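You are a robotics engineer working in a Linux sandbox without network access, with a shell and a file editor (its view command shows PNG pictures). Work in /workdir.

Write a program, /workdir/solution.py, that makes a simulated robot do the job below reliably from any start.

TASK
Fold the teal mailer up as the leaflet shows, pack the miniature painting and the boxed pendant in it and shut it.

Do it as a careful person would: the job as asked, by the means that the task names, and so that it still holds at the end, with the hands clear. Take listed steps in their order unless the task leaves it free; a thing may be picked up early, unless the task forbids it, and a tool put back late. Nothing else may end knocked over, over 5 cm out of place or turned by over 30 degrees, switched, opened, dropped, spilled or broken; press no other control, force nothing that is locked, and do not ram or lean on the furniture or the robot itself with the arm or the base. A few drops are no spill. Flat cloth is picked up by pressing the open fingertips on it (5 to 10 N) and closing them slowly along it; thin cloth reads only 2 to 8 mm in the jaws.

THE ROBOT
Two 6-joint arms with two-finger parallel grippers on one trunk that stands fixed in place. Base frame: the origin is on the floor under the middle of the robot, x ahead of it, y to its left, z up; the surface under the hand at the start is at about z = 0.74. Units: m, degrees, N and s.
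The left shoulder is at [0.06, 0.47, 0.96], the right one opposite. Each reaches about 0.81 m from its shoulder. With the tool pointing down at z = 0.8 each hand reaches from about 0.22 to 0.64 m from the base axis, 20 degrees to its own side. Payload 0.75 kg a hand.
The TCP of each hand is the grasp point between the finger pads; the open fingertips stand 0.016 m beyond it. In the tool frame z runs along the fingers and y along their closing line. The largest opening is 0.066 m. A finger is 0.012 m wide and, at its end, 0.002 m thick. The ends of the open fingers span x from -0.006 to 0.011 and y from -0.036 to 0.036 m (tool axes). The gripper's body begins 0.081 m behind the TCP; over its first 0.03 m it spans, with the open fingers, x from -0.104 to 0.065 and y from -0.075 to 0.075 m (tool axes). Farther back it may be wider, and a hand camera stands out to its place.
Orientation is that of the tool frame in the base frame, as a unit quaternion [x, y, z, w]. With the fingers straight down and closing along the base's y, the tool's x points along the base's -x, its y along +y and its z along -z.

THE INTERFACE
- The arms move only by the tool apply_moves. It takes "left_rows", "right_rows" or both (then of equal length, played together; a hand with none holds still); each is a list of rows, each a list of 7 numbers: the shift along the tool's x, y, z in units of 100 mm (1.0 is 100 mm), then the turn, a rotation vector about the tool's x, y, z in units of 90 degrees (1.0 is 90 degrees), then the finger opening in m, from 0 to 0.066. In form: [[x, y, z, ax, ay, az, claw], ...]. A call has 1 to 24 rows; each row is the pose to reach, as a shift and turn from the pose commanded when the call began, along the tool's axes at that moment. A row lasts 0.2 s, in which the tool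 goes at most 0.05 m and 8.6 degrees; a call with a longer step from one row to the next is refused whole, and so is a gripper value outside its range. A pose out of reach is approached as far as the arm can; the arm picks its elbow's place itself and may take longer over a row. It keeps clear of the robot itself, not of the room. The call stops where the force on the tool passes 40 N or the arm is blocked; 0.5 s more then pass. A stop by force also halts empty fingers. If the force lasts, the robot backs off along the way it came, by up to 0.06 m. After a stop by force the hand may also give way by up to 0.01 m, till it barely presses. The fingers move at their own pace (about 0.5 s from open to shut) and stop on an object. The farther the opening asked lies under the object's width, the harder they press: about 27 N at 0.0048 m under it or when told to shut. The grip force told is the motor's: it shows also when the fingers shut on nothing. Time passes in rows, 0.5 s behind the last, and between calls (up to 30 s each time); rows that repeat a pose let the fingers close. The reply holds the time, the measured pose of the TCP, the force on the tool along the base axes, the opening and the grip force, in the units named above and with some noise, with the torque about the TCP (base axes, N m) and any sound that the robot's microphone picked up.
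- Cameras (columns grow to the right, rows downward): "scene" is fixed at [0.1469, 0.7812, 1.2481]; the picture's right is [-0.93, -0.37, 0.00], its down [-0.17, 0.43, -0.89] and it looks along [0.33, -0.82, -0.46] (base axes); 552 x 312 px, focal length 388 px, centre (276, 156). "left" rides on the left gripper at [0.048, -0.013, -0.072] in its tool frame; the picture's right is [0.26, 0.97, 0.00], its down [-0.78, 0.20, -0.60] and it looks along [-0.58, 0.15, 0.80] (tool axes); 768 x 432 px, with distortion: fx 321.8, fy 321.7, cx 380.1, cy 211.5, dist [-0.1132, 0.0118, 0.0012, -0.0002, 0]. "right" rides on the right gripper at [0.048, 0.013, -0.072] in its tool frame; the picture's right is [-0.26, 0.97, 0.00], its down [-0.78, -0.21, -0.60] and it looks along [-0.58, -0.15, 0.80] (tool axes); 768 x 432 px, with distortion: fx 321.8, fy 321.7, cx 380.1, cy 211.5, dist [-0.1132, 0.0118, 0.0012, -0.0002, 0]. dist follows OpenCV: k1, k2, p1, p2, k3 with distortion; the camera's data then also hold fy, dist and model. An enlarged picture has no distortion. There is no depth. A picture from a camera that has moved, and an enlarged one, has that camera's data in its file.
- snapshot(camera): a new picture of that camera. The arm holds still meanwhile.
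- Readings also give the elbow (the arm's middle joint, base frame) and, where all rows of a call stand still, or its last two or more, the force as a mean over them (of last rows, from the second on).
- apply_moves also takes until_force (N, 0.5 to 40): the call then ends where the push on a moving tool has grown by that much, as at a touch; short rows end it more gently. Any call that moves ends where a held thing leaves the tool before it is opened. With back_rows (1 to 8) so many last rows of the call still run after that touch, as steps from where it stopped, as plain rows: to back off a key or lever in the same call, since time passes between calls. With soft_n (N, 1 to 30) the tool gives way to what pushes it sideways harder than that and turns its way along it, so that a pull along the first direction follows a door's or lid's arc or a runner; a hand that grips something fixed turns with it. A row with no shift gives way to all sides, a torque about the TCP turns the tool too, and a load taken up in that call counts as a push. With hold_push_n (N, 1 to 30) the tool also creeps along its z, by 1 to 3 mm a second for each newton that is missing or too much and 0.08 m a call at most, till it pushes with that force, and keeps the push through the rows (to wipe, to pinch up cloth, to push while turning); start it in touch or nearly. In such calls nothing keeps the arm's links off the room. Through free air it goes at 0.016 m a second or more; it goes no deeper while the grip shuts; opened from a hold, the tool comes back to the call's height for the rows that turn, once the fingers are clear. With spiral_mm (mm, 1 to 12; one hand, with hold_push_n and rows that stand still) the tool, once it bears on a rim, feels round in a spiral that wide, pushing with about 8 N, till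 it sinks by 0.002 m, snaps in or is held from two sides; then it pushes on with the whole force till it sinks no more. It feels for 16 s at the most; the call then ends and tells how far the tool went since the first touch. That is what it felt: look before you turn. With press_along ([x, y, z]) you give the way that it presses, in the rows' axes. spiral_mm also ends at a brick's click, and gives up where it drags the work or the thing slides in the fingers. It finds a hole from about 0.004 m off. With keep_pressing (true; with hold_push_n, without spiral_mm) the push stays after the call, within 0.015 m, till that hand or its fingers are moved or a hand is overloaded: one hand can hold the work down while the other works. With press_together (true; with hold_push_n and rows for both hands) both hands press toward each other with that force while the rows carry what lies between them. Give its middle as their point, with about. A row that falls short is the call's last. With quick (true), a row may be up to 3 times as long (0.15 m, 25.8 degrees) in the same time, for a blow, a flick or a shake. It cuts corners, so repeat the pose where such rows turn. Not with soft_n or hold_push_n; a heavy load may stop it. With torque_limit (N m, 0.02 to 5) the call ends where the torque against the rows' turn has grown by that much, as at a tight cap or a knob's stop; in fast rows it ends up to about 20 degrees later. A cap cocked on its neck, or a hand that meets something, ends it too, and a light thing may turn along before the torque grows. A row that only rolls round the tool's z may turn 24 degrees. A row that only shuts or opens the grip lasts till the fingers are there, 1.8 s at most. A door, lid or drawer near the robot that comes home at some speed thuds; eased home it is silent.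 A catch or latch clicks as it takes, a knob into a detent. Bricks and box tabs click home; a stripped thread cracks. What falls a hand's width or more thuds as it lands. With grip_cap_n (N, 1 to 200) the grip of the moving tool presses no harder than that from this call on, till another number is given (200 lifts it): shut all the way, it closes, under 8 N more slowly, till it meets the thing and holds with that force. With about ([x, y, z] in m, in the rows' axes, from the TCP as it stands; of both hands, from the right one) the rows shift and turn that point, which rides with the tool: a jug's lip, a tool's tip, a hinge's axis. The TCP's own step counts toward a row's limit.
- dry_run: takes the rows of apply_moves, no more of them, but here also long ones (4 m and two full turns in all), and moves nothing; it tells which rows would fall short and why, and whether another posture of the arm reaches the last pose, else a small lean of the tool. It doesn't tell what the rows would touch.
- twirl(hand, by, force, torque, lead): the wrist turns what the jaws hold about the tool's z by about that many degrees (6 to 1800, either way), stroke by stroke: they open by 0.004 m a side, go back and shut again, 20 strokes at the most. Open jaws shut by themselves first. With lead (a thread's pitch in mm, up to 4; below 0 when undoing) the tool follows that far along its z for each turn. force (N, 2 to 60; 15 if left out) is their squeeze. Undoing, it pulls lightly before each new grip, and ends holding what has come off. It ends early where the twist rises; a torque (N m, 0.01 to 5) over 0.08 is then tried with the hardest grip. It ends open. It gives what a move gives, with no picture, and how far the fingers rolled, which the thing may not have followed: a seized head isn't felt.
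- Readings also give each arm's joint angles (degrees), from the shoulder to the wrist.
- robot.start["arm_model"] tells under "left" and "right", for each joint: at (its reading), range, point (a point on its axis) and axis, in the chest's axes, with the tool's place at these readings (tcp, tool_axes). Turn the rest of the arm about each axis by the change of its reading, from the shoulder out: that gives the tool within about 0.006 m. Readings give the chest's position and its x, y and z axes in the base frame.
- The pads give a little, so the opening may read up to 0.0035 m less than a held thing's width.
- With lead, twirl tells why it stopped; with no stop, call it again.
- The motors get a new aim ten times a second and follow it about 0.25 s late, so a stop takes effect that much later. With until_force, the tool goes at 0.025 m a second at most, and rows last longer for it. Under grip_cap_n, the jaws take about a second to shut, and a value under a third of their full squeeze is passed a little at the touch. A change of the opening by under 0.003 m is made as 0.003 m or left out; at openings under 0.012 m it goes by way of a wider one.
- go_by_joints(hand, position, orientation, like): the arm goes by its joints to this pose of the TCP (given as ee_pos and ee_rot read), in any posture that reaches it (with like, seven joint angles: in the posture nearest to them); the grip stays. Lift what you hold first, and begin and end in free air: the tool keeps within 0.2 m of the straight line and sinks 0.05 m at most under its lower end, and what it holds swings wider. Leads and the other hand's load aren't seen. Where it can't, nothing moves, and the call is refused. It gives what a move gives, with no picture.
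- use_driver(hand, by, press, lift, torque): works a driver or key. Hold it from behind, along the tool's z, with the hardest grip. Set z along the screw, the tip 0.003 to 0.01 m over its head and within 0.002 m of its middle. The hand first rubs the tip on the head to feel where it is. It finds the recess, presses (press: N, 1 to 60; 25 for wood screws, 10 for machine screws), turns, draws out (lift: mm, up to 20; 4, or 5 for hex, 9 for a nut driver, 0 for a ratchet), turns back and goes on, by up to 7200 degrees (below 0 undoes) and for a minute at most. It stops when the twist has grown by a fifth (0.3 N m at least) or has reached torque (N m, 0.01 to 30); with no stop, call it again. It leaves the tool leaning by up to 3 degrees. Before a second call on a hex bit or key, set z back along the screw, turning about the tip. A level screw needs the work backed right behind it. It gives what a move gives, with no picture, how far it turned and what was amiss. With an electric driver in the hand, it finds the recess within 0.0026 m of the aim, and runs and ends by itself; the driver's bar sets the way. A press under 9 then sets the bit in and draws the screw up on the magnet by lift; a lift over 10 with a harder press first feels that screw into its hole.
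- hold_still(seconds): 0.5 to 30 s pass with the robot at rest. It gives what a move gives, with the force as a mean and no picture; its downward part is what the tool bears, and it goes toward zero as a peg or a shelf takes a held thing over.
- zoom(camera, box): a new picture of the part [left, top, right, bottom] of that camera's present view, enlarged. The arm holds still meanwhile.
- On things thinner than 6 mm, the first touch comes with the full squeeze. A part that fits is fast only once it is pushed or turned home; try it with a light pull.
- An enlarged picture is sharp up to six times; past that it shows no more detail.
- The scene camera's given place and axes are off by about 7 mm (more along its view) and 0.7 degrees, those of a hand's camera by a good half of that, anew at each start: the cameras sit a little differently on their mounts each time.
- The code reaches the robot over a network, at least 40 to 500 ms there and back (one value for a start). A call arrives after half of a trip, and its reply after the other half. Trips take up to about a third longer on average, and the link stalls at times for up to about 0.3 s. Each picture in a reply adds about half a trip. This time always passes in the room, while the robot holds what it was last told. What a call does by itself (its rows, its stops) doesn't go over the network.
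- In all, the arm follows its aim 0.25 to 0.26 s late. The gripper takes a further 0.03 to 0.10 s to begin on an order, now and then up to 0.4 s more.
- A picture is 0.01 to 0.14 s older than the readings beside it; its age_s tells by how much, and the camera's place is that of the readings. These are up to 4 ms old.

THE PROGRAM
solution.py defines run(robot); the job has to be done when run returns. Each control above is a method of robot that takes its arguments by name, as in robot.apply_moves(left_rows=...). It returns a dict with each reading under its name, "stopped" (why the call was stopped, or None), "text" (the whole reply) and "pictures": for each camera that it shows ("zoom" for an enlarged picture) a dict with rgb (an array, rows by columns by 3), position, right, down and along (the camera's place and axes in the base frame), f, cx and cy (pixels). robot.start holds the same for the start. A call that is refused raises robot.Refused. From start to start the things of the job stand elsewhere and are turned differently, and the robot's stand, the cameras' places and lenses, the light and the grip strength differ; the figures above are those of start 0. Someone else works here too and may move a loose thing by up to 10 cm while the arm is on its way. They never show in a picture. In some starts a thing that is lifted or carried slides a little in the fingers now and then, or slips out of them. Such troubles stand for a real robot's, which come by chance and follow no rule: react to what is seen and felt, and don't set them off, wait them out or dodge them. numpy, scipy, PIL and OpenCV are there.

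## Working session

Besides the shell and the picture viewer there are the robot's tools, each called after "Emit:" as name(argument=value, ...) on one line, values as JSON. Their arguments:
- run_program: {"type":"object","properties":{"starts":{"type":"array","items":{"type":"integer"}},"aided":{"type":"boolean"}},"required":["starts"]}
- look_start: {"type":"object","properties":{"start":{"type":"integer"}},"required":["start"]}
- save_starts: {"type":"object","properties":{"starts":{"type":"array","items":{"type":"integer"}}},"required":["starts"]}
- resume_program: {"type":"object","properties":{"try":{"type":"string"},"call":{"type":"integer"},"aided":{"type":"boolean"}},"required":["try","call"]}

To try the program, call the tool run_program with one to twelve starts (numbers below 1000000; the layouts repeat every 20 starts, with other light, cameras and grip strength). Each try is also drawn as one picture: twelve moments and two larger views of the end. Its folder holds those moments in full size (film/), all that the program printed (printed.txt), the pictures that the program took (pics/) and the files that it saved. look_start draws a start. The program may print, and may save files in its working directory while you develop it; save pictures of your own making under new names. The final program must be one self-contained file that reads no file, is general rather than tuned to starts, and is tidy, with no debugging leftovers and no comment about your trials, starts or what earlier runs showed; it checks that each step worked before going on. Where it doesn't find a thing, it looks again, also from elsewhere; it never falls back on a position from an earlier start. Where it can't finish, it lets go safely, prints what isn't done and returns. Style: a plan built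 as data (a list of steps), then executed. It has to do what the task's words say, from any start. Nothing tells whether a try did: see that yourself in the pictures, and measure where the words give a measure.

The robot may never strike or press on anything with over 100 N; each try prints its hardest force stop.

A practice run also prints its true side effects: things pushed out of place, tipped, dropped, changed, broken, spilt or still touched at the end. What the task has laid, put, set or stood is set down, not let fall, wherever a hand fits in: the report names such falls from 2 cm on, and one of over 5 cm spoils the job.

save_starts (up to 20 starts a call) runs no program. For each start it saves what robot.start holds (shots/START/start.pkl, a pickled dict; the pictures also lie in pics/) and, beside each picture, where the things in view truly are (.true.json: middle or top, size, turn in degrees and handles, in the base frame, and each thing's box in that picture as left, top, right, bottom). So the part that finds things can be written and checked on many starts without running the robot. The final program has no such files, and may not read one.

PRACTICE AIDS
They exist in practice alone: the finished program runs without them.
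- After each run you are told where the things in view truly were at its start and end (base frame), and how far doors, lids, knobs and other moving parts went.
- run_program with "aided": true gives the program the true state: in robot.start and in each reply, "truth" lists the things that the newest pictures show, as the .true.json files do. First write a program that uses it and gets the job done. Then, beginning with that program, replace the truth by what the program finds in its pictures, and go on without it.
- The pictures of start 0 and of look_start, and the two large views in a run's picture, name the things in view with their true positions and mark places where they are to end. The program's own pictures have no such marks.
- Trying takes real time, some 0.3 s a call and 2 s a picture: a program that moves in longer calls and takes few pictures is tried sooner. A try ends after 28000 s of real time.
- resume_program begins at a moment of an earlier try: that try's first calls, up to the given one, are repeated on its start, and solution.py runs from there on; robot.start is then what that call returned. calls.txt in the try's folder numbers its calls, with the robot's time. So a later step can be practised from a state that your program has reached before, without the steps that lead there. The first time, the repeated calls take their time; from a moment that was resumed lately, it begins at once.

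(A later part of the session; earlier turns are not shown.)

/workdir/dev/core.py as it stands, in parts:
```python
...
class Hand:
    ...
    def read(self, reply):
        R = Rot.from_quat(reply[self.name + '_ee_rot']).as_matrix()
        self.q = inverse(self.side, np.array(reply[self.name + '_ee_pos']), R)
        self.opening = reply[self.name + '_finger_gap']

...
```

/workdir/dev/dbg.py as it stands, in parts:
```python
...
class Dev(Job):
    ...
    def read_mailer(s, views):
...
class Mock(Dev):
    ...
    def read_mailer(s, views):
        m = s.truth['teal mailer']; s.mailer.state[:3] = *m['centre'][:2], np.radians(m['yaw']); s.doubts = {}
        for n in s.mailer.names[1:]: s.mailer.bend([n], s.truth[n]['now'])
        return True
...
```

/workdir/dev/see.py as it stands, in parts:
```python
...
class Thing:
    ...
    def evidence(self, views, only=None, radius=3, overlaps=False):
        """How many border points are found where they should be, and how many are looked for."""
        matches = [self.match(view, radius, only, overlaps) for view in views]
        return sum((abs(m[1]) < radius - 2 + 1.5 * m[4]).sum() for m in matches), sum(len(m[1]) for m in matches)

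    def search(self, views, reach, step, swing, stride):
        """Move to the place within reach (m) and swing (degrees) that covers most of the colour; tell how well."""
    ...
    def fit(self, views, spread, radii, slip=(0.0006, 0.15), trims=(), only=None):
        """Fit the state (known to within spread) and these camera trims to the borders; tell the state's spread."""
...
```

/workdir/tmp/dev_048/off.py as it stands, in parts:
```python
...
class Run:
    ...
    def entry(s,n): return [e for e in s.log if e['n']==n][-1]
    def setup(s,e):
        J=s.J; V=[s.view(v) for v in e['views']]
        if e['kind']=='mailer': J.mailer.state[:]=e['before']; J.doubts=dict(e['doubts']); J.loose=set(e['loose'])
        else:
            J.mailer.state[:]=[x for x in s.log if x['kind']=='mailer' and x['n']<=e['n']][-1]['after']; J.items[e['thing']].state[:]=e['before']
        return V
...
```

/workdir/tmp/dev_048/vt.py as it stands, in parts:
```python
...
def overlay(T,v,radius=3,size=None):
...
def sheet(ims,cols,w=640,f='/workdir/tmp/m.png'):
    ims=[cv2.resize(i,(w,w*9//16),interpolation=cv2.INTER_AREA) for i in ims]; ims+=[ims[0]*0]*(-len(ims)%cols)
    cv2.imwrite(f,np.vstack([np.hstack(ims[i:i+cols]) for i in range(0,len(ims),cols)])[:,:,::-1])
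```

```bash
cd /workdir && for s in 2 5; do echo "== $s"; awk '/STEP 19 /{f=1} f' runs/050_start$s/log.txt | cut -c1-210 | sed -n '1,44p' | tail -33; done; echo == 1;  awk '/STEP 19 /{f=1} /STEP 20 /{print; f=0} f' runs/050_start1/log.txt | cut -c1-200 | tail -27
```

```text
== 2
 518   951   mv  l [94. -4. 81.] e[-1.4 -1.5  0.2] g0 f[-2. -0.  1.] [366 -4 -90] liw=24 low=85 lwt=5
 519   952   mv  l [82. -4. 79.] e[-1.6 -1.4  0.6] g12 f[-4. -0. -3.] [366 -4 -90] lfe=97 liw=33 low=91 lwt=11
 520   953   mv  l [80. -4. 75.] e[-3.4 -1.6  1.1] g19 f[-5.  0. -6.] [366 -4 -90] lfe=103 liw=41 lwt=17
 521   954   mv  l [75. -4. 72.] e[-1.  -2.1 -3. ] g24 f[-3. -0. -8.] [366 -4 -90] lfe=95 liw=44 low=88 lwt=44
 522   956 NOTE ['stopped in row 3 (left hand): the held thing left the tool; the commanded pose is now the measured one']
 523   957   mv  l [71. -4. 66.] e[ 1.6 -1.9 -5.3] g20 f[-0. -0. -9.] [366 -4 -90] lbe=97 liw=40 low=90 lwt=72
 524   958   mv  l [68. -4. 61.] e[ 2.3 -1.1 -3.1] g24 f[ 2. -0. -8.] [366 -4 -90] liw=44 lwt=74
 525   959   mv  l [65. -4. 55.] e[ 3.4  0.4 -0.8] g27 f[ 3.  0. -5.] [366 -4 -90] liw=53
 526   961   mv  l [58. -4. 42.] e[4.7 2.5 0.2] g34 f[ 2.  0. -3.] [366 -4 -90] lbe=95 liw=67 lwt=71
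 527   964   mv  r [190. -15. 130.] e[-0.2 -0.4 -1.1] g0 [366 -4 -90] lbe=91 low=89
 529   971   mv  r [192. -46. 170.] e[ 0.8 -0.3  0. ] g66 [366 -4 -90] lbe=89 lfe=92
 530   973   mv  l [55. -4. 27.] e[3.5 2.3 1. ] g34 f[ 2. -0. -1.] [366 -4 -90] liw=76
 531   974   mv  l [56. -4. 17.] e[2.8 2.9 2.8] g34 f[ 1. -0. -0.] [366 -5 -90] liw=82
 532   975   mv  l [90. -4. 11.] e[-0.2  3.1  5.6] g8 [367 -2 -90] liw=111
 533   977   mv  l [90. -1. 11.] e[-0.2  0.8  1.8] g9 f[  0.   0. -10.] [367 -2 -90] liw=114 lwt=66
 534   979   mv  l [90. -0. 12.] e[ 2.5 -0.  -4.8] g40 [367 15 -92] liw=92 low=88 lwt=56
 535   980   mv  l [ 88. -25.  85.] e[ 1.5 -0.7 -0.6] g39 [342 13 -91 TILT 9] fw=81 liw=94 lwt=54
 537   989   mv  l [208. -45. 170.] e[0.8 0.5 0.4] g66 [286 48 -120] bw=74 lbe=86 lfe=87 liw=62 low=51 lwt=41
 540   989 LOOK False ['0/265', '1/264', '15/239'] [365.4  -7.7 -89.7] low=90 lwt=89 liw=89 off [ 79.4 -55.7  30.3] fw 85/79 lfe 94/87 lbe 96/86!! low 90/51!! lwt 89/41 liw 89/62 rbe 92/89
 541   993   mv  l [218. -84. 120.] e[-1.3 -1.2  0.6] g66 r [202. -86. 120.] e[-0.2 -0.2  0.6] g66 [286 48 -120] 
 544   993 LOOK True ['213/226', '159/233', '172/235'] [ 286.4   45.5 -120. ] low=52 lwt=89 liw=88 off [ 0.4 -2.5 -0. ] lfe 91/87 lbe 96/86!! lwt 89/41 liw 88/62
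 544   993 ACT roll the left side in
 546  1001   mv  r [190. -15. 130.] e[ 0.5  1.8 -1. ] g0 [286 48 -120] 
 547  1003   mv  r [ 56. -14.  90.] e[2.4 1.6 1.2] g0 [286 48 -120] 
 549  1003 LOOK True ['201/216', '164/238'] [ 287.7   44.9 -120. ]  off [ 1.7 -3.1  0. ] lfe 90/87 lwt 91/41 liw 87/62 rfe 95/93
 550  1004   mv  r [ 46. -10.  12.] e[-1.6  0.7  0.9] g0 [286 48 -120] 
 551  1005   mv  r [ 46. -10.   3.] e[-3.6  0.6  1.2] g0 [286 48 -120] 
 552  1006 NOTE ["right hand out of reach, approached as far as the arm can: row 3 (row 3: the arm would meet the robot's body; short by 0.005 m and 1.0 degrees)"]
 552  1006   mv  r [ 41. -10.   3.] e[0. 0. 0.] g0 [286 48 -120] 
 552  1006 TROUBLE roll the left side in: a pose was out of reach
 553  1007   mv  r [ 41. -10.   3.] e[-0.1  0.1  0. ] g0 [286 48 -120] 
 554  1009   mv  r [ 35.  11. 100.] e[ 6.5  1.  -9.4] g0 [285 46 -120] 
 555  1013   mv  r [196. 150. 170.] e[ 3.4 -1.8 -7.1] g66 [284 45 -119] 
== 5
 455   868   mv  l [94. -4. 81.] e[-1.2 -2.3 -1. ] g0 f[-2. -0.  1.] [357 4 -93] liw=23 low=84 lwt=5
 456   869   mv  l [82. -4. 79.] e[-2.7 -2.6 -0.7] g12 f[-4. -0. -3.] [357 4 -93] liw=31 low=91 lwt=11
 457   871   mv  l [80. -4. 75.] e[-5.2 -2.8 -1.1] g19 f[-5.  0. -6.] [357 4 -93] lbe=93 lfe=100 liw=38 lwt=22
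 458   872   mv  l [75. -4. 72.] e[-2.4 -3.  -3.6] g25 f[-3.  0. -8.] [357 4 -93] lfe=94 low=89 lwt=49
 459   873   mv  l [71. -4. 66.] e[ 0.3 -2.9 -4.5] g22 f[-0. -0. -9.] [357 4 -93] lbe=100 lwt=70
 460   874   mv  l [68. -4. 61.] e[-0.6 -2.2 -1. ] g22 f[ 2. -0. -8.] [357 4 -93] lbe=104 lfe=102 liw=53 low=91 lwt=63
 461   875   mv  l [65. -4. 55.] e[ 3.4  0.1 -4.5] g26 f[ 3.  0. -5.] [357 4 -93] lbe=89 lfe=93 liw=72 low=88 lwt=68
 462   877   mv  l [58. -4. 42.] e[ 5.4  1.5 -3.8] g35 f[ 2. -0. -3.] [357 4 -93] liw=82 lwt=65
 463   880   mv  r [190. -15. 130.] e[-2.4 -1.  -1.9] g0 [357 6 -93] liw=79
 465   887   mv  r [204. -30. 170.] e[-0.4 -1.6 -3. ] g64 [357 6 -93] 
 466   888   mv  l [55. -4. 27.] e[ 5.6  2.  -1.9] g35 f[ 2.  0. -1.] [358 10 -94] liw=85
 467   889   mv  l [56. -4. 17.] e[ 5.6  2.6 -1.4] g35 f[ 1. -0. -0.] [358 10 -94] liw=91
 468   891   mv  l [90. -4. 11.] e[0.3 0.3 2.9] g8 [356 10 -94] lfe=90 liw=120 low=90 lwt=60
 469   892   mv  l [90. -4.  8.] e[0.4 0.7 3.9] g8 f[  0.   0. -10.] [356 10 -93] 
 470   893 NOTE ['stopped in row 2 (left hand): the force on the tool passed its limit at 40 N (the readings are from after the stop); the commanded pose is now the measured one']
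 470   893   mv  l [92. -4.  6.] e[0. 0. 0.] g15 [356 14 -93] lwt=54
 470   893 TROUBLE roll the left side in: stopped in row 2 (left hand): the force on the tool passed its limit at 40 N (the readings are from after the stop); the commanded pose is now the measured one
 471   895   mv  l [92. -4.  6.] e[ 1.7  0.3 -0.1] g13 [357 15 -94] 
 472   896   mv  l [92. -4.  6.] e[ 2.   0.3 -0. ] g45 [357 24 -94] liw=102 low=88 lwt=48
 473   899   mv  l [ 92. -31. 100.] e[-0.  -2.   3.6] g45 [325 31 -95 TILT 7] fw=81 liw=96 lwt=44
 475   906   mv  l [195. -51. 170.] e[-1.6 -1.2  3.7] g65 [288 86 -123 TILT 61] bw=64 fw=78 lbe=85 lfe=88 liw=66 low=48 lwt=30
 478   906 LOOK False ['3/302', '2/279', '2/209'] [360.8   2.2 -93. ] low=90 lwt=89 liw=89 off [ 68.8 -69.8  26. ] fw 85/78 lfe 93/88 lbe 91/85 low 90/48!! lwt 89/30 liw 89/66 rbe 96/92
 479   910   mv  l [203. -92. 120.] e[-0.5  0.7  2.7] g65 r [216. -70. 120.] e[-1.1  0.7 -1.6] g64 [292 72 -119 TILT 66] 
 482   910 LOOK False ['5/269', '4/257', '0/253'] [360.8   2.2 -93. ] low=90 lwt=89 liw=89 off [ 68.8 -69.8  26. ] fw 85/78 lfe 93/88 lbe 91/85 low 90/48!! lwt 89/30 liw 89/66 rbe 96/92
 483   915   mv  l [238.   7. 200.] e[-0.1 -0.3 -0.1] g65 r [241.  32. 200.] e[ 0.2  0.2 -2.5] g64 [292 72 -119 TILT 66] 
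 486   915 LOOK False ['6/230', '4/187', '3/205'] [360.8   2.2 -93. ] low=90 lwt=89 liw=89 off [ 68.8 -69.8  26. ] fw 85/78 bw 76/66!! lfe 93/88 lbe 91/85 low 90/48!! lwt 89/30 liw 89/66
 486   915 TROUBLE roll the left side in: the mailer cannot be made out
 489   915 LOOK False ['4/242', '4/186', '3/205'] [360.8   2.2 -93. ] low=90 lwt=89 liw=89 off [ 68.8 -69.8  26. ] fw 85/78 bw 76/66!! lfe 93/88 lbe 91/85 low 90/48!! lwt 89/30 liw 89/66
 490   922   mv  l [203. -92. 120.] e[-0.2 -0.   0.1] g65 r [216. -70. 120.] e[ 1.  -0.4  1. ] g64 [292 72 -119 TILT 66] 
 493   922 LOOK False ['5/263', '3/260', '0/240'] [360.8   2.2 -93. ] low=90 lwt=89 liw=89 off [ 68.8 -69.8  26. ] fw 85/78 lfe 93/88 lbe 91/85 low 90/48!! lwt 89/30 liw 89/66 rbe 96/92
 494   926   mv  l [238.   7. 200.] e[ 1.1 -0.2 -1.9] g65 r [241.  32. 200.] e[ 0.2  0.1 -1.1] g64 [292 72 -119 TILT 66] 
 497   926 LOOK False ['5/242', '2/185', '2/204'] [360.8   2.2 -93. ] low=90 lwt=89 liw=89 off [ 68.8 -69.8  26. ] fw 85/78 bw 76/66!! lfe 93/88 lbe 91/85 low 90/48!! lwt 89/30 liw 89/66
 497   926 TROUBLE roll the left side in: the mailer cannot be made out
== 1
 376   712   mv  l [94. -4. 81.] e[-0.  -3.4 -0.4] g0 f[-2.  0.  1.] [356 -5 -91] liw=24 low=84 lwt=5
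 377   714   mv  l [82. -4. 79.] e[-1.6 -2.7 -0.3] g12 f[-4. -0. -3.] [355 -5 -91] liw=34 low=91 lwt=11
 378   715   mv  l [80. -4. 75.] e[-3.6 -3.1 -0.1] g19 f[-5.  0. -6.] [355 -5 -91] lfe=103 liw=41 lwt=20
 379   716   mv  l [75. -4. 72.] e[-0.4 -3.1 -6.3] g25 f[-3. -0. -8.] [355 -5 -91] lfe=95 low=88 lwt=59
 380   718   mv  l [71. -4. 66.] e[ 0.3 -2.9 -5. ] g21 f[-0. -0. -9.] [355 -5 -91] lbe=107 low=90 lwt=71
 381   719   mv  l [68. -4. 61.] e[ 0.8 -2.1 -1.6] g25 f[ 2.  0. -8.] [355 -5 -91] lbe=109 lfe=106 liw=45
 382   721   mv  l [65. -4. 55.] e[ 6.1 -0.  -7.4] g28 f[ 3. -0. -5.] [355 -5 -91] lbe=89 lfe=89 liw=59 low=88 lwt=85
 383   723   mv  l [58. -4. 42.] e[ 5.6  1.1 -4.5] g35 f[ 2. -0. -3.] [355 -5 -91] lwt=86
 384   726   mv  r [190. -15. 130.] e[ 1.3 -0.8 -1.2] g0 [355 -5 -91] 
 386   734   mv  r [196. -36. 170.] e[ 1.7 -1.2 -0.2] g66 [356 -5 -91] 
 387   735   mv  l [55. -4. 27.] e[ 4.2  1.9 -2.6] g35 f[ 2. -0. -1.] [356 -3 -91] liw=62
 388   736   mv  l [56. -4. 17.] e[ 4.9  2.9 -2.3] g35 f[ 1.  0. -0.] [356 -2 -91] liw=65
 389   737   mv  l [90. -4. 11.] e[0.8 1.6 2.1] g8 [356 -1 -90] liw=109 lwt=71
 390   739 NOTE ['heard: click']
 390   739   mv  l [91. -2.  8.] e[ 1.  -0.1 -0.4] g9 f[  0.   0. -10.] [356 0 -90] bw=87 fw=88 liw=92 lwt=89
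 391   740   mv  l [92. -3.  8.] e[ 3.8  3.  -0.5] g40 [360 -9 -90] liw=88 lwt=91
 392   742   mv  l [ 88. -25.  85.] e[ 1.8 -0.2 -1. ] g40 [359 -9 -89] 
 394   751   mv  l [204. -41. 170.] e[ 2.6  0.2 -2.6] g66 [359 -9 -89] 
 397   751 LOOK True ['247/254', '171/200', '210/236'] [362.3  -9.  -89.6] low=90 lwt=71 liw=74 off [ 3.3 -0.  -0.6] lfe 95/89 lbe 100/89!! lwt 71/91 liw 74/88 rfe 99/94
 398   756   mv  l [110. -30. 100.] e[-2.1 -2.   0.1] g0 [359 -9 -89] 
 399   757   mv  l [83. -5. 76.] e[ 0.9  0.2 -0.7] g0 [359 -9 -89] 
 400   758   mv  l [83. -4. 64.] e[1.1 2.  0.4] g0 [359 -9 -89] 
 401   760   mv  l [83. -4. 64.] e[ 1.6  2.2 -0.6] g0 f[  0.   0. -16.] [359 -9 -89] 
 402   762   mv  l [120. -40. 110.] e[-0.5  0.7 -0.9] g0 [358 -7 -89] 
 403   767   mv  l [209. -41. 170.] e[ 1.2  0.5 -1.3] g66 [358 -7 -89] 
 406   767 LOOK True ['248/256', '163/190', '192/215'] [361.3  -6.6 -89.2]  off [ 3.3  0.4 -0.2] lfe 95/89 lbe 100/89!! lwt 70/91 liw 74/88 rfe 99/94
 406   767 STEP 20 roll the left side in True x1 [358 -7 -89] bw=88 fw=88 lbe=89 lfe=89 liw=88 low=90 lwt=91 l=2 rbe=92 rfe=94
```

```bash
cd /workdir && for s in 1 11 14 2 5; do echo "== $s"; grep -B3 -A1 "passed its limit" runs/050_start$s/log.txt | grep -v TROUBLE | cut -c1-130 | head -24; done; echo; grep -h "f\[ *-\?0\. *-\?0\. *-3\.\]" runs/050_start*/log.txt | grep -E "\[ *(218|32|97|99|98)" | cut -c12-70 | sort | awk '{print}' | head -70
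```

```text
== 1
 325   629   mv  l [218. -26.  40.] e[ 1.  -0.8  2.2] g66 [356 -3 -91] 
 326   630   mv  l [218. -26.   6.] e[ 0.6 -0.6  0.2] g66 [356 -3 -91] 
 327   632   mv  l [218. -26.  -1.] e[ 1.  -0.8  3.3] g66 f[ 0.  0. -3.] [356 -3 -91] 
 328   633 NOTE ['stopped in row 5 (left hand): the force on the tool passed its limit at 40 N (the readings are from after the st
 328   633   mv  l [219. -27.   2.] e[0. 0. 0.] g66 [356 -3 -91] 
 329   634   mv  l [186. -26.   6.] e[0. 0. 0.] g66 [356 -3 -91] 
== 11
 402   953   mv  l [218. -26.  40.] e[ 1.3  0.4 -0. ] g66 [370 -4 -89] 
 403   954   mv  l [218. -26.   6.] e[ 1.7 -0.7 -0.5] g66 [370 -4 -89] 
 404   956   mv  l [218. -26.  -1.] e[ 1.8 -1.4  3. ] g66 f[ 0.  0. -3.] [370 -4 -89] 
 405   959 NOTE ['stopped in row 8 (left hand): the force on the tool passed its limit at 40 N (the readings are from after the st
 405   959   mv  l [220. -28.   2.] e[0. 0. 0.] g66 [370 -4 -89] 
 406   960   mv  l [187. -27.   5.] e[0. 0. 0.] g66 [370 -4 -89] 
== 14
 421   921   mv  l [218. -26.  40.] e[-0.9 -0.3 -0.5] g66 [349 1 -89] 
 422   922   mv  l [218. -26.   6.] e[ 0.1 -1.7  1.3] g66 [349 1 -89] 
 423   924   mv  l [218. -26.  -1.] e[ 1.9 -3.2  2.6] g66 f[ 0.  0. -3.] [349 1 -89] 
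 424   926 NOTE ['stopped in row 8 (left hand): the force on the tool passed its limit at 40 N (the readings are from after the st
 424   926   mv  l [215. -28.   1.] e[0. 0. 0.] g66 [349 1 -89] 
 425   928   mv  l [182. -28.   5.] e[ 1.6 -0.5 -0. ] g66 [349 2 -89] 
== 2
 117   187 LOOK True ['259/271'] [340.3  45.6 -71.7]  off [ 0.3 -2.4  0.3]
 118   189   mv  l [104.  76.   3.] e[ 1.7 -2.2  1. ] g0 f[  0.   0. -12.] r [117. -35.   3.] e[-0.1 -2.2 -0.3] g0 f[  0.   0. -12
 119   190   mv  l [104.  76.   3.] e[ 1.6 -2.2  0.8] g0 f[  2.  -5. -12.] r [117. -35.   3.] e[-0.2 -2.2 -0.2] g0 f[ -1.  -5. -12
 120   195 NOTE ['stopped in row 18 (right hand): the force on the tool passed its limit at 40 N (the readings are from after the 
 120   195   mv  l [118.  28.   4.] e[0. 0. 0.] g0 r [108. -75.   5.] e[0. 0. 0.] g0 [300 44 -70] 
 121   195   mv  r [108. -75.   5.] e[ 0.1 -0.1 -0.1] g0 [300 44 -70] 
== 5
 467   889   mv  l [56. -4. 17.] e[ 5.6  2.6 -1.4] g35 f[ 1. -0. -0.] [358 10 -94] liw=91
 468   891   mv  l [90. -4. 11.] e[0.3 0.3 2.9] g8 [356 10 -94] lfe=90 liw=120 low=90 lwt=60
 469   892   mv  l [90. -4.  8.] e[0.4 0.7 3.9] g8 f[  0.   0. -10.] [356 10 -93] 
 470   893 NOTE ['stopped in row 2 (left hand): the force on the tool passed its limit at 40 N (the readings are from after the st
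 470   893   mv  l [92. -4.  6.] e[0. 0. 0.] g15 [356 14 -93] lwt=54
 471   895   mv  l [92. -4.  6.] e[ 1.7  0.3 -0.1] g13 [357 15 -94] 

  mv  l [  32. -117.   -1.] e[ 0.6 -1.   2.2] g66 f[ 0.  0.
  mv  l [  32. -117.   -1.] e[ 1.4 -0.6  1.5] g66 f[ 0.  0.
  mv  l [  32. -117.   -1.] e[ 1.6 -0.2  1.7] g66 f[ 0.  0.
  mv  l [  32. -117.   -1.] e[ 2.4 -1.3  2.7] g66 f[ 0.  0.
  mv  l [  32. -117.   -1.] e[-0.3 -0.   1. ] g66 f[ 0.  0.
  mv  l [ 97. 204.  -1.] e[ 0.6 -1.5  2.4] g65 f[ 0.  0. -3
  mv  l [ 97. 204.  -1.] e[ 1.2 -1.8  2.3] g65 f[ 0.  0. -3
  mv  l [ 97. 204.  -1.] e[ 1.6 -1.7  2.6] g64 f[ 0.  0. -3
  mv  l [ 97. 204.  -1.] e[-0.3 -1.1  2.6] g64 f[ 0.  0. -3
  mv  l [ 97. 204.  -1.] e[-1.7  1.2  3.5] g65 f[ 0.  0. -3
  mv  l [ 99. 203.  -1.] e[-0.6 -0.2  2.6] g65 f[ 0.  0. -3
  mv  l [ 99. 203.  -1.] e[-0.7 -0.5  3.5] g65 f[ 0.  0. -3
  mv  l [ 99. 203.  -1.] e[0.3 0.1 2.7] g64 f[ 0.  0. -3.] 
  mv  l [218. -26.  -1.] e[ 0.8 -0.6  3.3] g66 f[ 0.  0. -3
  mv  l [218. -26.  -1.] e[ 1.  -0.8  3.3] g66 f[ 0.  0. -3
  mv  l [218. -26.  -1.] e[ 1.4 -2.7  2.5] g66 f[ 0.  0. -3
  mv  l [218. -26.  -1.] e[ 1.5 -2.   2.9] g66 f[ 0.  0. -3
  mv  l [218. -26.  -1.] e[ 1.8 -1.4  3. ] g66 f[ 0.  0. -3
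  mv  l [218. -26.  -1.] e[ 1.9 -3.2  2.6] g66 f[ 0.  0. -3
  mv  l [218. -26.  -1.] e[ 1.9 -3.7  2.4] g66 f[ 0.  0. -3
  mv  l [218. -26.  -1.] e[ 2.  -2.4  2.5] g66 f[ 0.  0. -3
  mv  l [218. -26.  -1.] e[-0.  -0.7  2.6] g66 f[ 0.  0. -3
  mv  l [218. -26.  -1.] e[-0.3 -0.1  2.6] g66 f[ 0.  0. -3
  mv  l [218. -26.  -1.] e[-0.3 -0.7  2.1] g66 f[ 0.  0. -3
  mv  r [  32. -117.   -1.] e[ 1.3 -0.2  0.3] g66 f[ 0.  0.
  mv  r [  32. -117.   -1.] e[ 1.6 -2.7  2.2] g66 f[ 0.  0.
  mv  r [  32. -117.   -1.] e[ 2.4 -3.3  0.9] g66 f[ 0.  0.
  mv  r [ 97. 204.  -1.] e[ 1.3 -1.2  2.5] g65 f[ 0.  0. -3
  mv  r [ 97. 204.  -1.] e[-1.1 -0.5  2.2] g65 f[ 0.  0. -3
  mv  r [ 97. 204.  -1.] e[-1.2 -0.2  2.5] g65 f[ 0.  0. -3
  mv  r [ 97. 204.  -1.] e[-2.5 -0.9  1.5] g65 f[ 0.  0. -3
  mv  r [ 97. 204.  -1.] e[-2.7  0.9  2.2] g66 f[ 0.  0. -3
  mv  r [ 99. 203.  -1.] e[ 1.3 -0.6  2.7] g66 f[ 0.  0. -3
  mv  r [ 99. 203.  -1.] e[-0.5 -0.5  2.6] g66 f[ 0.  0. -3
  mv  r [ 99. 203.  -1.] e[-0.6 -0.6  1.7] g65 f[ 0.  0. -3
  mv  r [ 99. 203.  -1.] e[-1.2 -0.3  2.1] g65 f[ 0.  0. -3
  mv  r [ 99. 203.  -1.] e[-1.7 -1.1  2.3] g66 f[ 0.  0. -3
  mv  r [218. -26.  -1.] e[ 0.6 -1.2  1.8] g64 f[ 0.  0. -3
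  mv  r [218. -26.  -1.] e[ 0.7 -2.6  1.7] g64 f[ 0.  0. -3
  mv  r [218. -26.  -1.] e[ 0.8 -2.2  1.7] g64 f[ 0.  0. -3
  mv  r [218. -26.  -1.] e[ 1.1 -2.5  1.7] g64 f[ 0.  0. -3
  mv  r [218. -26.  -1.] e[-0.   0.2  2.3] g66 f[ 0.  0. -3
  mv  r [218. -26.  -1.] e[-0.5 -1.7  1.7] g64 f[ 0.  0. -3
  mv  r [218. -26.  -1.] e[-0.9 -0.9  2.2] g66 f[ 0.  0. -3
```

```bash
cd /workdir && cat dev/off.py tmp/t13.py; grep -B14 -A12 "not under the hand" runs/050_start14/log.txt | cut -c1-200
```

```text
# offline replay of logged looks:  exec(open('/workdir/dev/off.py').read()); R=Run('048_start6')
exec(open('/workdir/dev/vt.py').read()); exec(open('/workdir/dev/bench.py').read())
import json,os
def short(n): return ''.join(w[0] for w in n.split())
class Run:
    def __init__(s,name):
        s.d=d=f'/workdir/runs/{name}'; s.name=name; s.log=pickle.load(open(d+'/views.pkl','rb'))
        S=pickle.load(open(max(glob.glob(d+'/state*.pkl'),key=os.path.getmtime),'rb'))
        calls=[int(l.split()[0]) for l in open(d+'/calls.txt') if l.split()[3] in('snapshot','zoom')]
        pics=sorted((p for p in glob.glob(d+'/pics/*.png') if not os.path.basename(p).startswith('000')),key=lambda p:int(os.path.basename(p).split('_')[0]))
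        s.pic=dict(zip(calls,pics)); s.trim={a:h['trim'] for a,h in S['hands'].items()}; s.trim[0]=S['plain']['scene_trim']; s.S=S
        J=s.J=Bench.__new__(Bench); J.mailer=Thing('mailer',teal,3,mailer_parts(),cut=True)
        J.items={i.name:i for i in(Item('miniature painting',purple,51,76,17),Item('boxed pendant',pink,52,52,18))}
        J.hands={a:Hand(a) for a in HAND_OF}
        for h in J.hands.values(): h.box=Frame(J.mailer,h.side)
    def view(s,v):
        p=s.pic[v['n']]; P=json.load(open(p[:-3]+'json')); P['rgb']=cv2.imread(p)[...,::-1].copy(); return View(P,s.trim[v['side']],H(v['side'],v['q']))
    def entry(s,n): return [e for e in s.log if e['n']==n][-1]
    def setup(s,e):
        J=s.J; V=[s.view(v) for v in e['views']]
        if e['kind']=='mailer': J.mailer.state[:]=e['before']; J.doubts=dict(e['doubts']); J.loose=set(e['loose'])
        else:
            J.mailer.state[:]=[x for x in s.log if x['kind']=='mailer' and x['n']<=e['n']][-1]['after']; J.items[e['thing']].state[:]=e['before']
        return V
    def truth(s,e):
        M=s.J.mailer
        for n in M.names[1:]:
            if n in e['truth']: M.bend([n],e['truth'][n]['now'])
exec(open('/workdir/dev/off.py').read())
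ims=[]
for a in sys.argv[1:]:
    name,n=a.split(':'); R=Run(name); e=R.entry(int(n)); V=R.setup(e); M=R.J.mailer; R.J.read_mailer(V)
    print(a,{short(k):round(M[k]) for k in M.names[1:] if abs(M[k])>2})
    for v in V: ims.append(overlay(M,v))
sheet(ims,2,640)
 617  1296 LOOK True ['215/220', '181/200'] [364.5  -4.7 -86.9] llw=95 off [ 6.5 -2.7  0.1]
 617  1296 STEP 26 fold the left lid wing True x1 [358 -2 -87] bw=90 fw=90 lbe=89 lfe=89 liw=89 llw=95 low=90 lwt=90 rbe=89 rfe=89 riw=89 rlw=95 row=90 rwt=90
 618  1301   mv  r [130. -40. 150.] e[-2.1  1.3 -1.6] g51 [358 -2 -87] 
 620  1310   mv  r [193. -55. 170.] e[-2.8  1.4 -1. ] g66 [358 -2 -87] 
 623  1310 LOOK True ['146/151', '242/263', '265/276'] [364.2  -5.  -86.9]  off [ 6.2 -3.   0.1] llw 98/95 rlw 99/95
 624  1310 ITEM miniature painting False ['9/9'] [384.7 382.   89.6] (array([375., 384., 748.]), -89.0, 0)
 626  1320   mv  r [271. -79. 200.] e[-0.2 -0.1 -1. ] g66 l [288. -49. 200.] e[-0.9  0.8  0.9] g66 [358 -2 -87] 
 628  1320 ITEM miniature painting True ['0/0', '83/110'] [384.7 382.7  89.3] (array([375., 384., 748.]), -89.0, 0)
 630  1328   mv  r [192. -55. 170.] e[-0.7 -0.1  0.6] g66 l [207. -33. 170.] e[-0.7 -1.1 -1.1] g66 [358 -2 -87] 
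 630  1328 ACT pack the miniature painting
 632  1336   mv  l [386.  41. 110.] e[-0.  -0.1 -1.1] g66 [358 -2 -87] 
 634  1336 ITEM miniature painting True ['94/122', '15/15'] [384.  381.2  90.2] (array([375., 384., 748.]), -89.0, 0)
 635  1339   mv  l [385.  40.  45.] e[-0.7 -1.2  0.9] g66 [358 -2 -87] 
 637  1339 ITEM miniature painting False ['91/122', '0/1'] [384.  381.2  90.2] (array([375., 384., 748.]), -89.0, 0)
 637  1339 TROUBLE pack the miniature painting: the miniature painting is not under the hand
 638  1341   mv  l [384.  39.  46.] e[-0.9  2.   0.5] g66 [358 -2 -87] 
 639  1343   mv  l [384.  39.  46.] e[-1.   2.5  0.8] g66 [358 -2 -87] 
 640  1345   mv  l [385.  16. 112.] e[ 0.4 -1.8 -1.9] g66 [358 -2 -87] 
 642  1354   mv  l [207. -33. 170.] e[ 1.2  1.3 -2.1] g66 [358 -2 -87] 
 645  1354 LOOK True ['144/150', '229/253', '266/277'] [363.8  -4.9 -86.9]  off [ 5.8 -2.9  0.1] llw 98/95 rlw 98/95
 646  1354 ITEM miniature painting False ['9/12'] [384.  381.2  90.2] (array([375., 384., 748.]), -89.0, 0)
 648  1363   mv  r [271. -78. 200.] e[ 0.1 -0.3 -0.8] g66 l [288. -48. 200.] e[-0.2  0.5 -0.1] g66 [358 -2 -87] 
 650  1363 ITEM miniature painting True ['0/0', '81/118'] [384.7 381.6  89.8] (array([375., 384., 748.]), -89.0, 0)
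 652  1371   mv  r [192. -54. 170.] e[-0.   0.3  0.6] g66 l [207. -33. 170.] e[-0.3 -1.3 -0.1] g66 [358 -2 -87] 
 652  1371 ACT pack the miniature painting
 654  1380   mv  l [385.  42. 110.] e[-0.6  0.  -0.4] g66 [358 -2 -87] 
 656  1380 ITEM miniature painting True ['90/120', '15/17'] [384.3 381.2  90.1] (array([375., 384., 748.]), -89.0, 0)
```

```bash
cd /workdir && cat dev/vt.py && cat > tmp/t14.py <<'EOF'
exec(open('/workdir/dev/off.py').read())
R=Run('050_start14'); e=R.entry(637); V=R.setup(e); it=R.J.items[e['thing']]
print(it.state)
print(it.search(V,.12,.012,90,30),it.state); print(it.search(V,.012,.003,24,6),it.state)
it.fit(V,[0.01,0.01,0.2],(16,8,4),(0.001,0.2)); print(it.state,[it.evidence([v],radius=4) for v in V])
ims=[overlay(it,v) for v in V]
e=R.entry(750); V=R.setup(e); M=R.J.mailer; R.J.read_mailer(V); ims+=[overlay(M,v) for v in V]
sheet(ims,3,520)
EOF
python3 tmp/t14.py
```

```text
import sys,pickle,time,cv2,glob,types
exec(open('/workdir/dev/core.py').read()); exec(open('/workdir/dev/see.py').read())
np.set_printoptions(suppress=True,precision=2,linewidth=200)
def H(side,q): return types.SimpleNamespace(side=side,q=q) if side else None
def overlay(T,v,radius=3,size=None):
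    im=np.array(v.picture['rgb']).copy(); im[v.machine]=im[v.machine]//2+np.uint8([0,0,50])
    part,off,Js,Jc,noise=T.match(v,radius)
    # recover points from the jacobian
    fr=T.frames(); P=T.placed(T.rims,fr); rays=unit(P-v.place); far=np.linalg.norm(P-v.place,axis=1); met,_=T.cast(v.place,rays,fr)
    pull=-Jc[:,:3]; mom=-Jc[:,3:]; d=np.cross(pull,mom)/(pull**2).sum(1)[:,None]
    for u in v.pixels(P[met>far-.001]): cv2.circle(im,tuple(np.clip(u,-99,9999).round().astype(int)),0,(255,255,255),-1)
    for u,o,n in zip(v.pixels(v.place+d),off,noise): cv2.circle(im,tuple(np.clip(u,-99,9999).round().astype(int)),1,(255,255,0) if abs(o)<1+1.5*n else (255,0,0),-1)
    return cv2.resize(im,size,interpolation=cv2.INTER_AREA) if size else im
def sheet(ims,cols,w=640,f='/workdir/tmp/m.png'):
    ims=[cv2.resize(i,(w,w*9//16),interpolation=cv2.INTER_AREA) for i in ims]; ims+=[ims[0]*0]*(-len(ims)%cols)
    cv2.imwrite(f,np.vstack([np.hstack(ims[i:i+cols]) for i in range(0,len(ims),cols)])[:,:,::-1])
[0.38 0.38 1.57]
0.5972287 [0.37 0.38 1.57]
0.5972687 [0.37 0.38 1.57]
[0.37 0.38 1.57] [(np.int64(52), 126), (np.int64(5), 8)]
```

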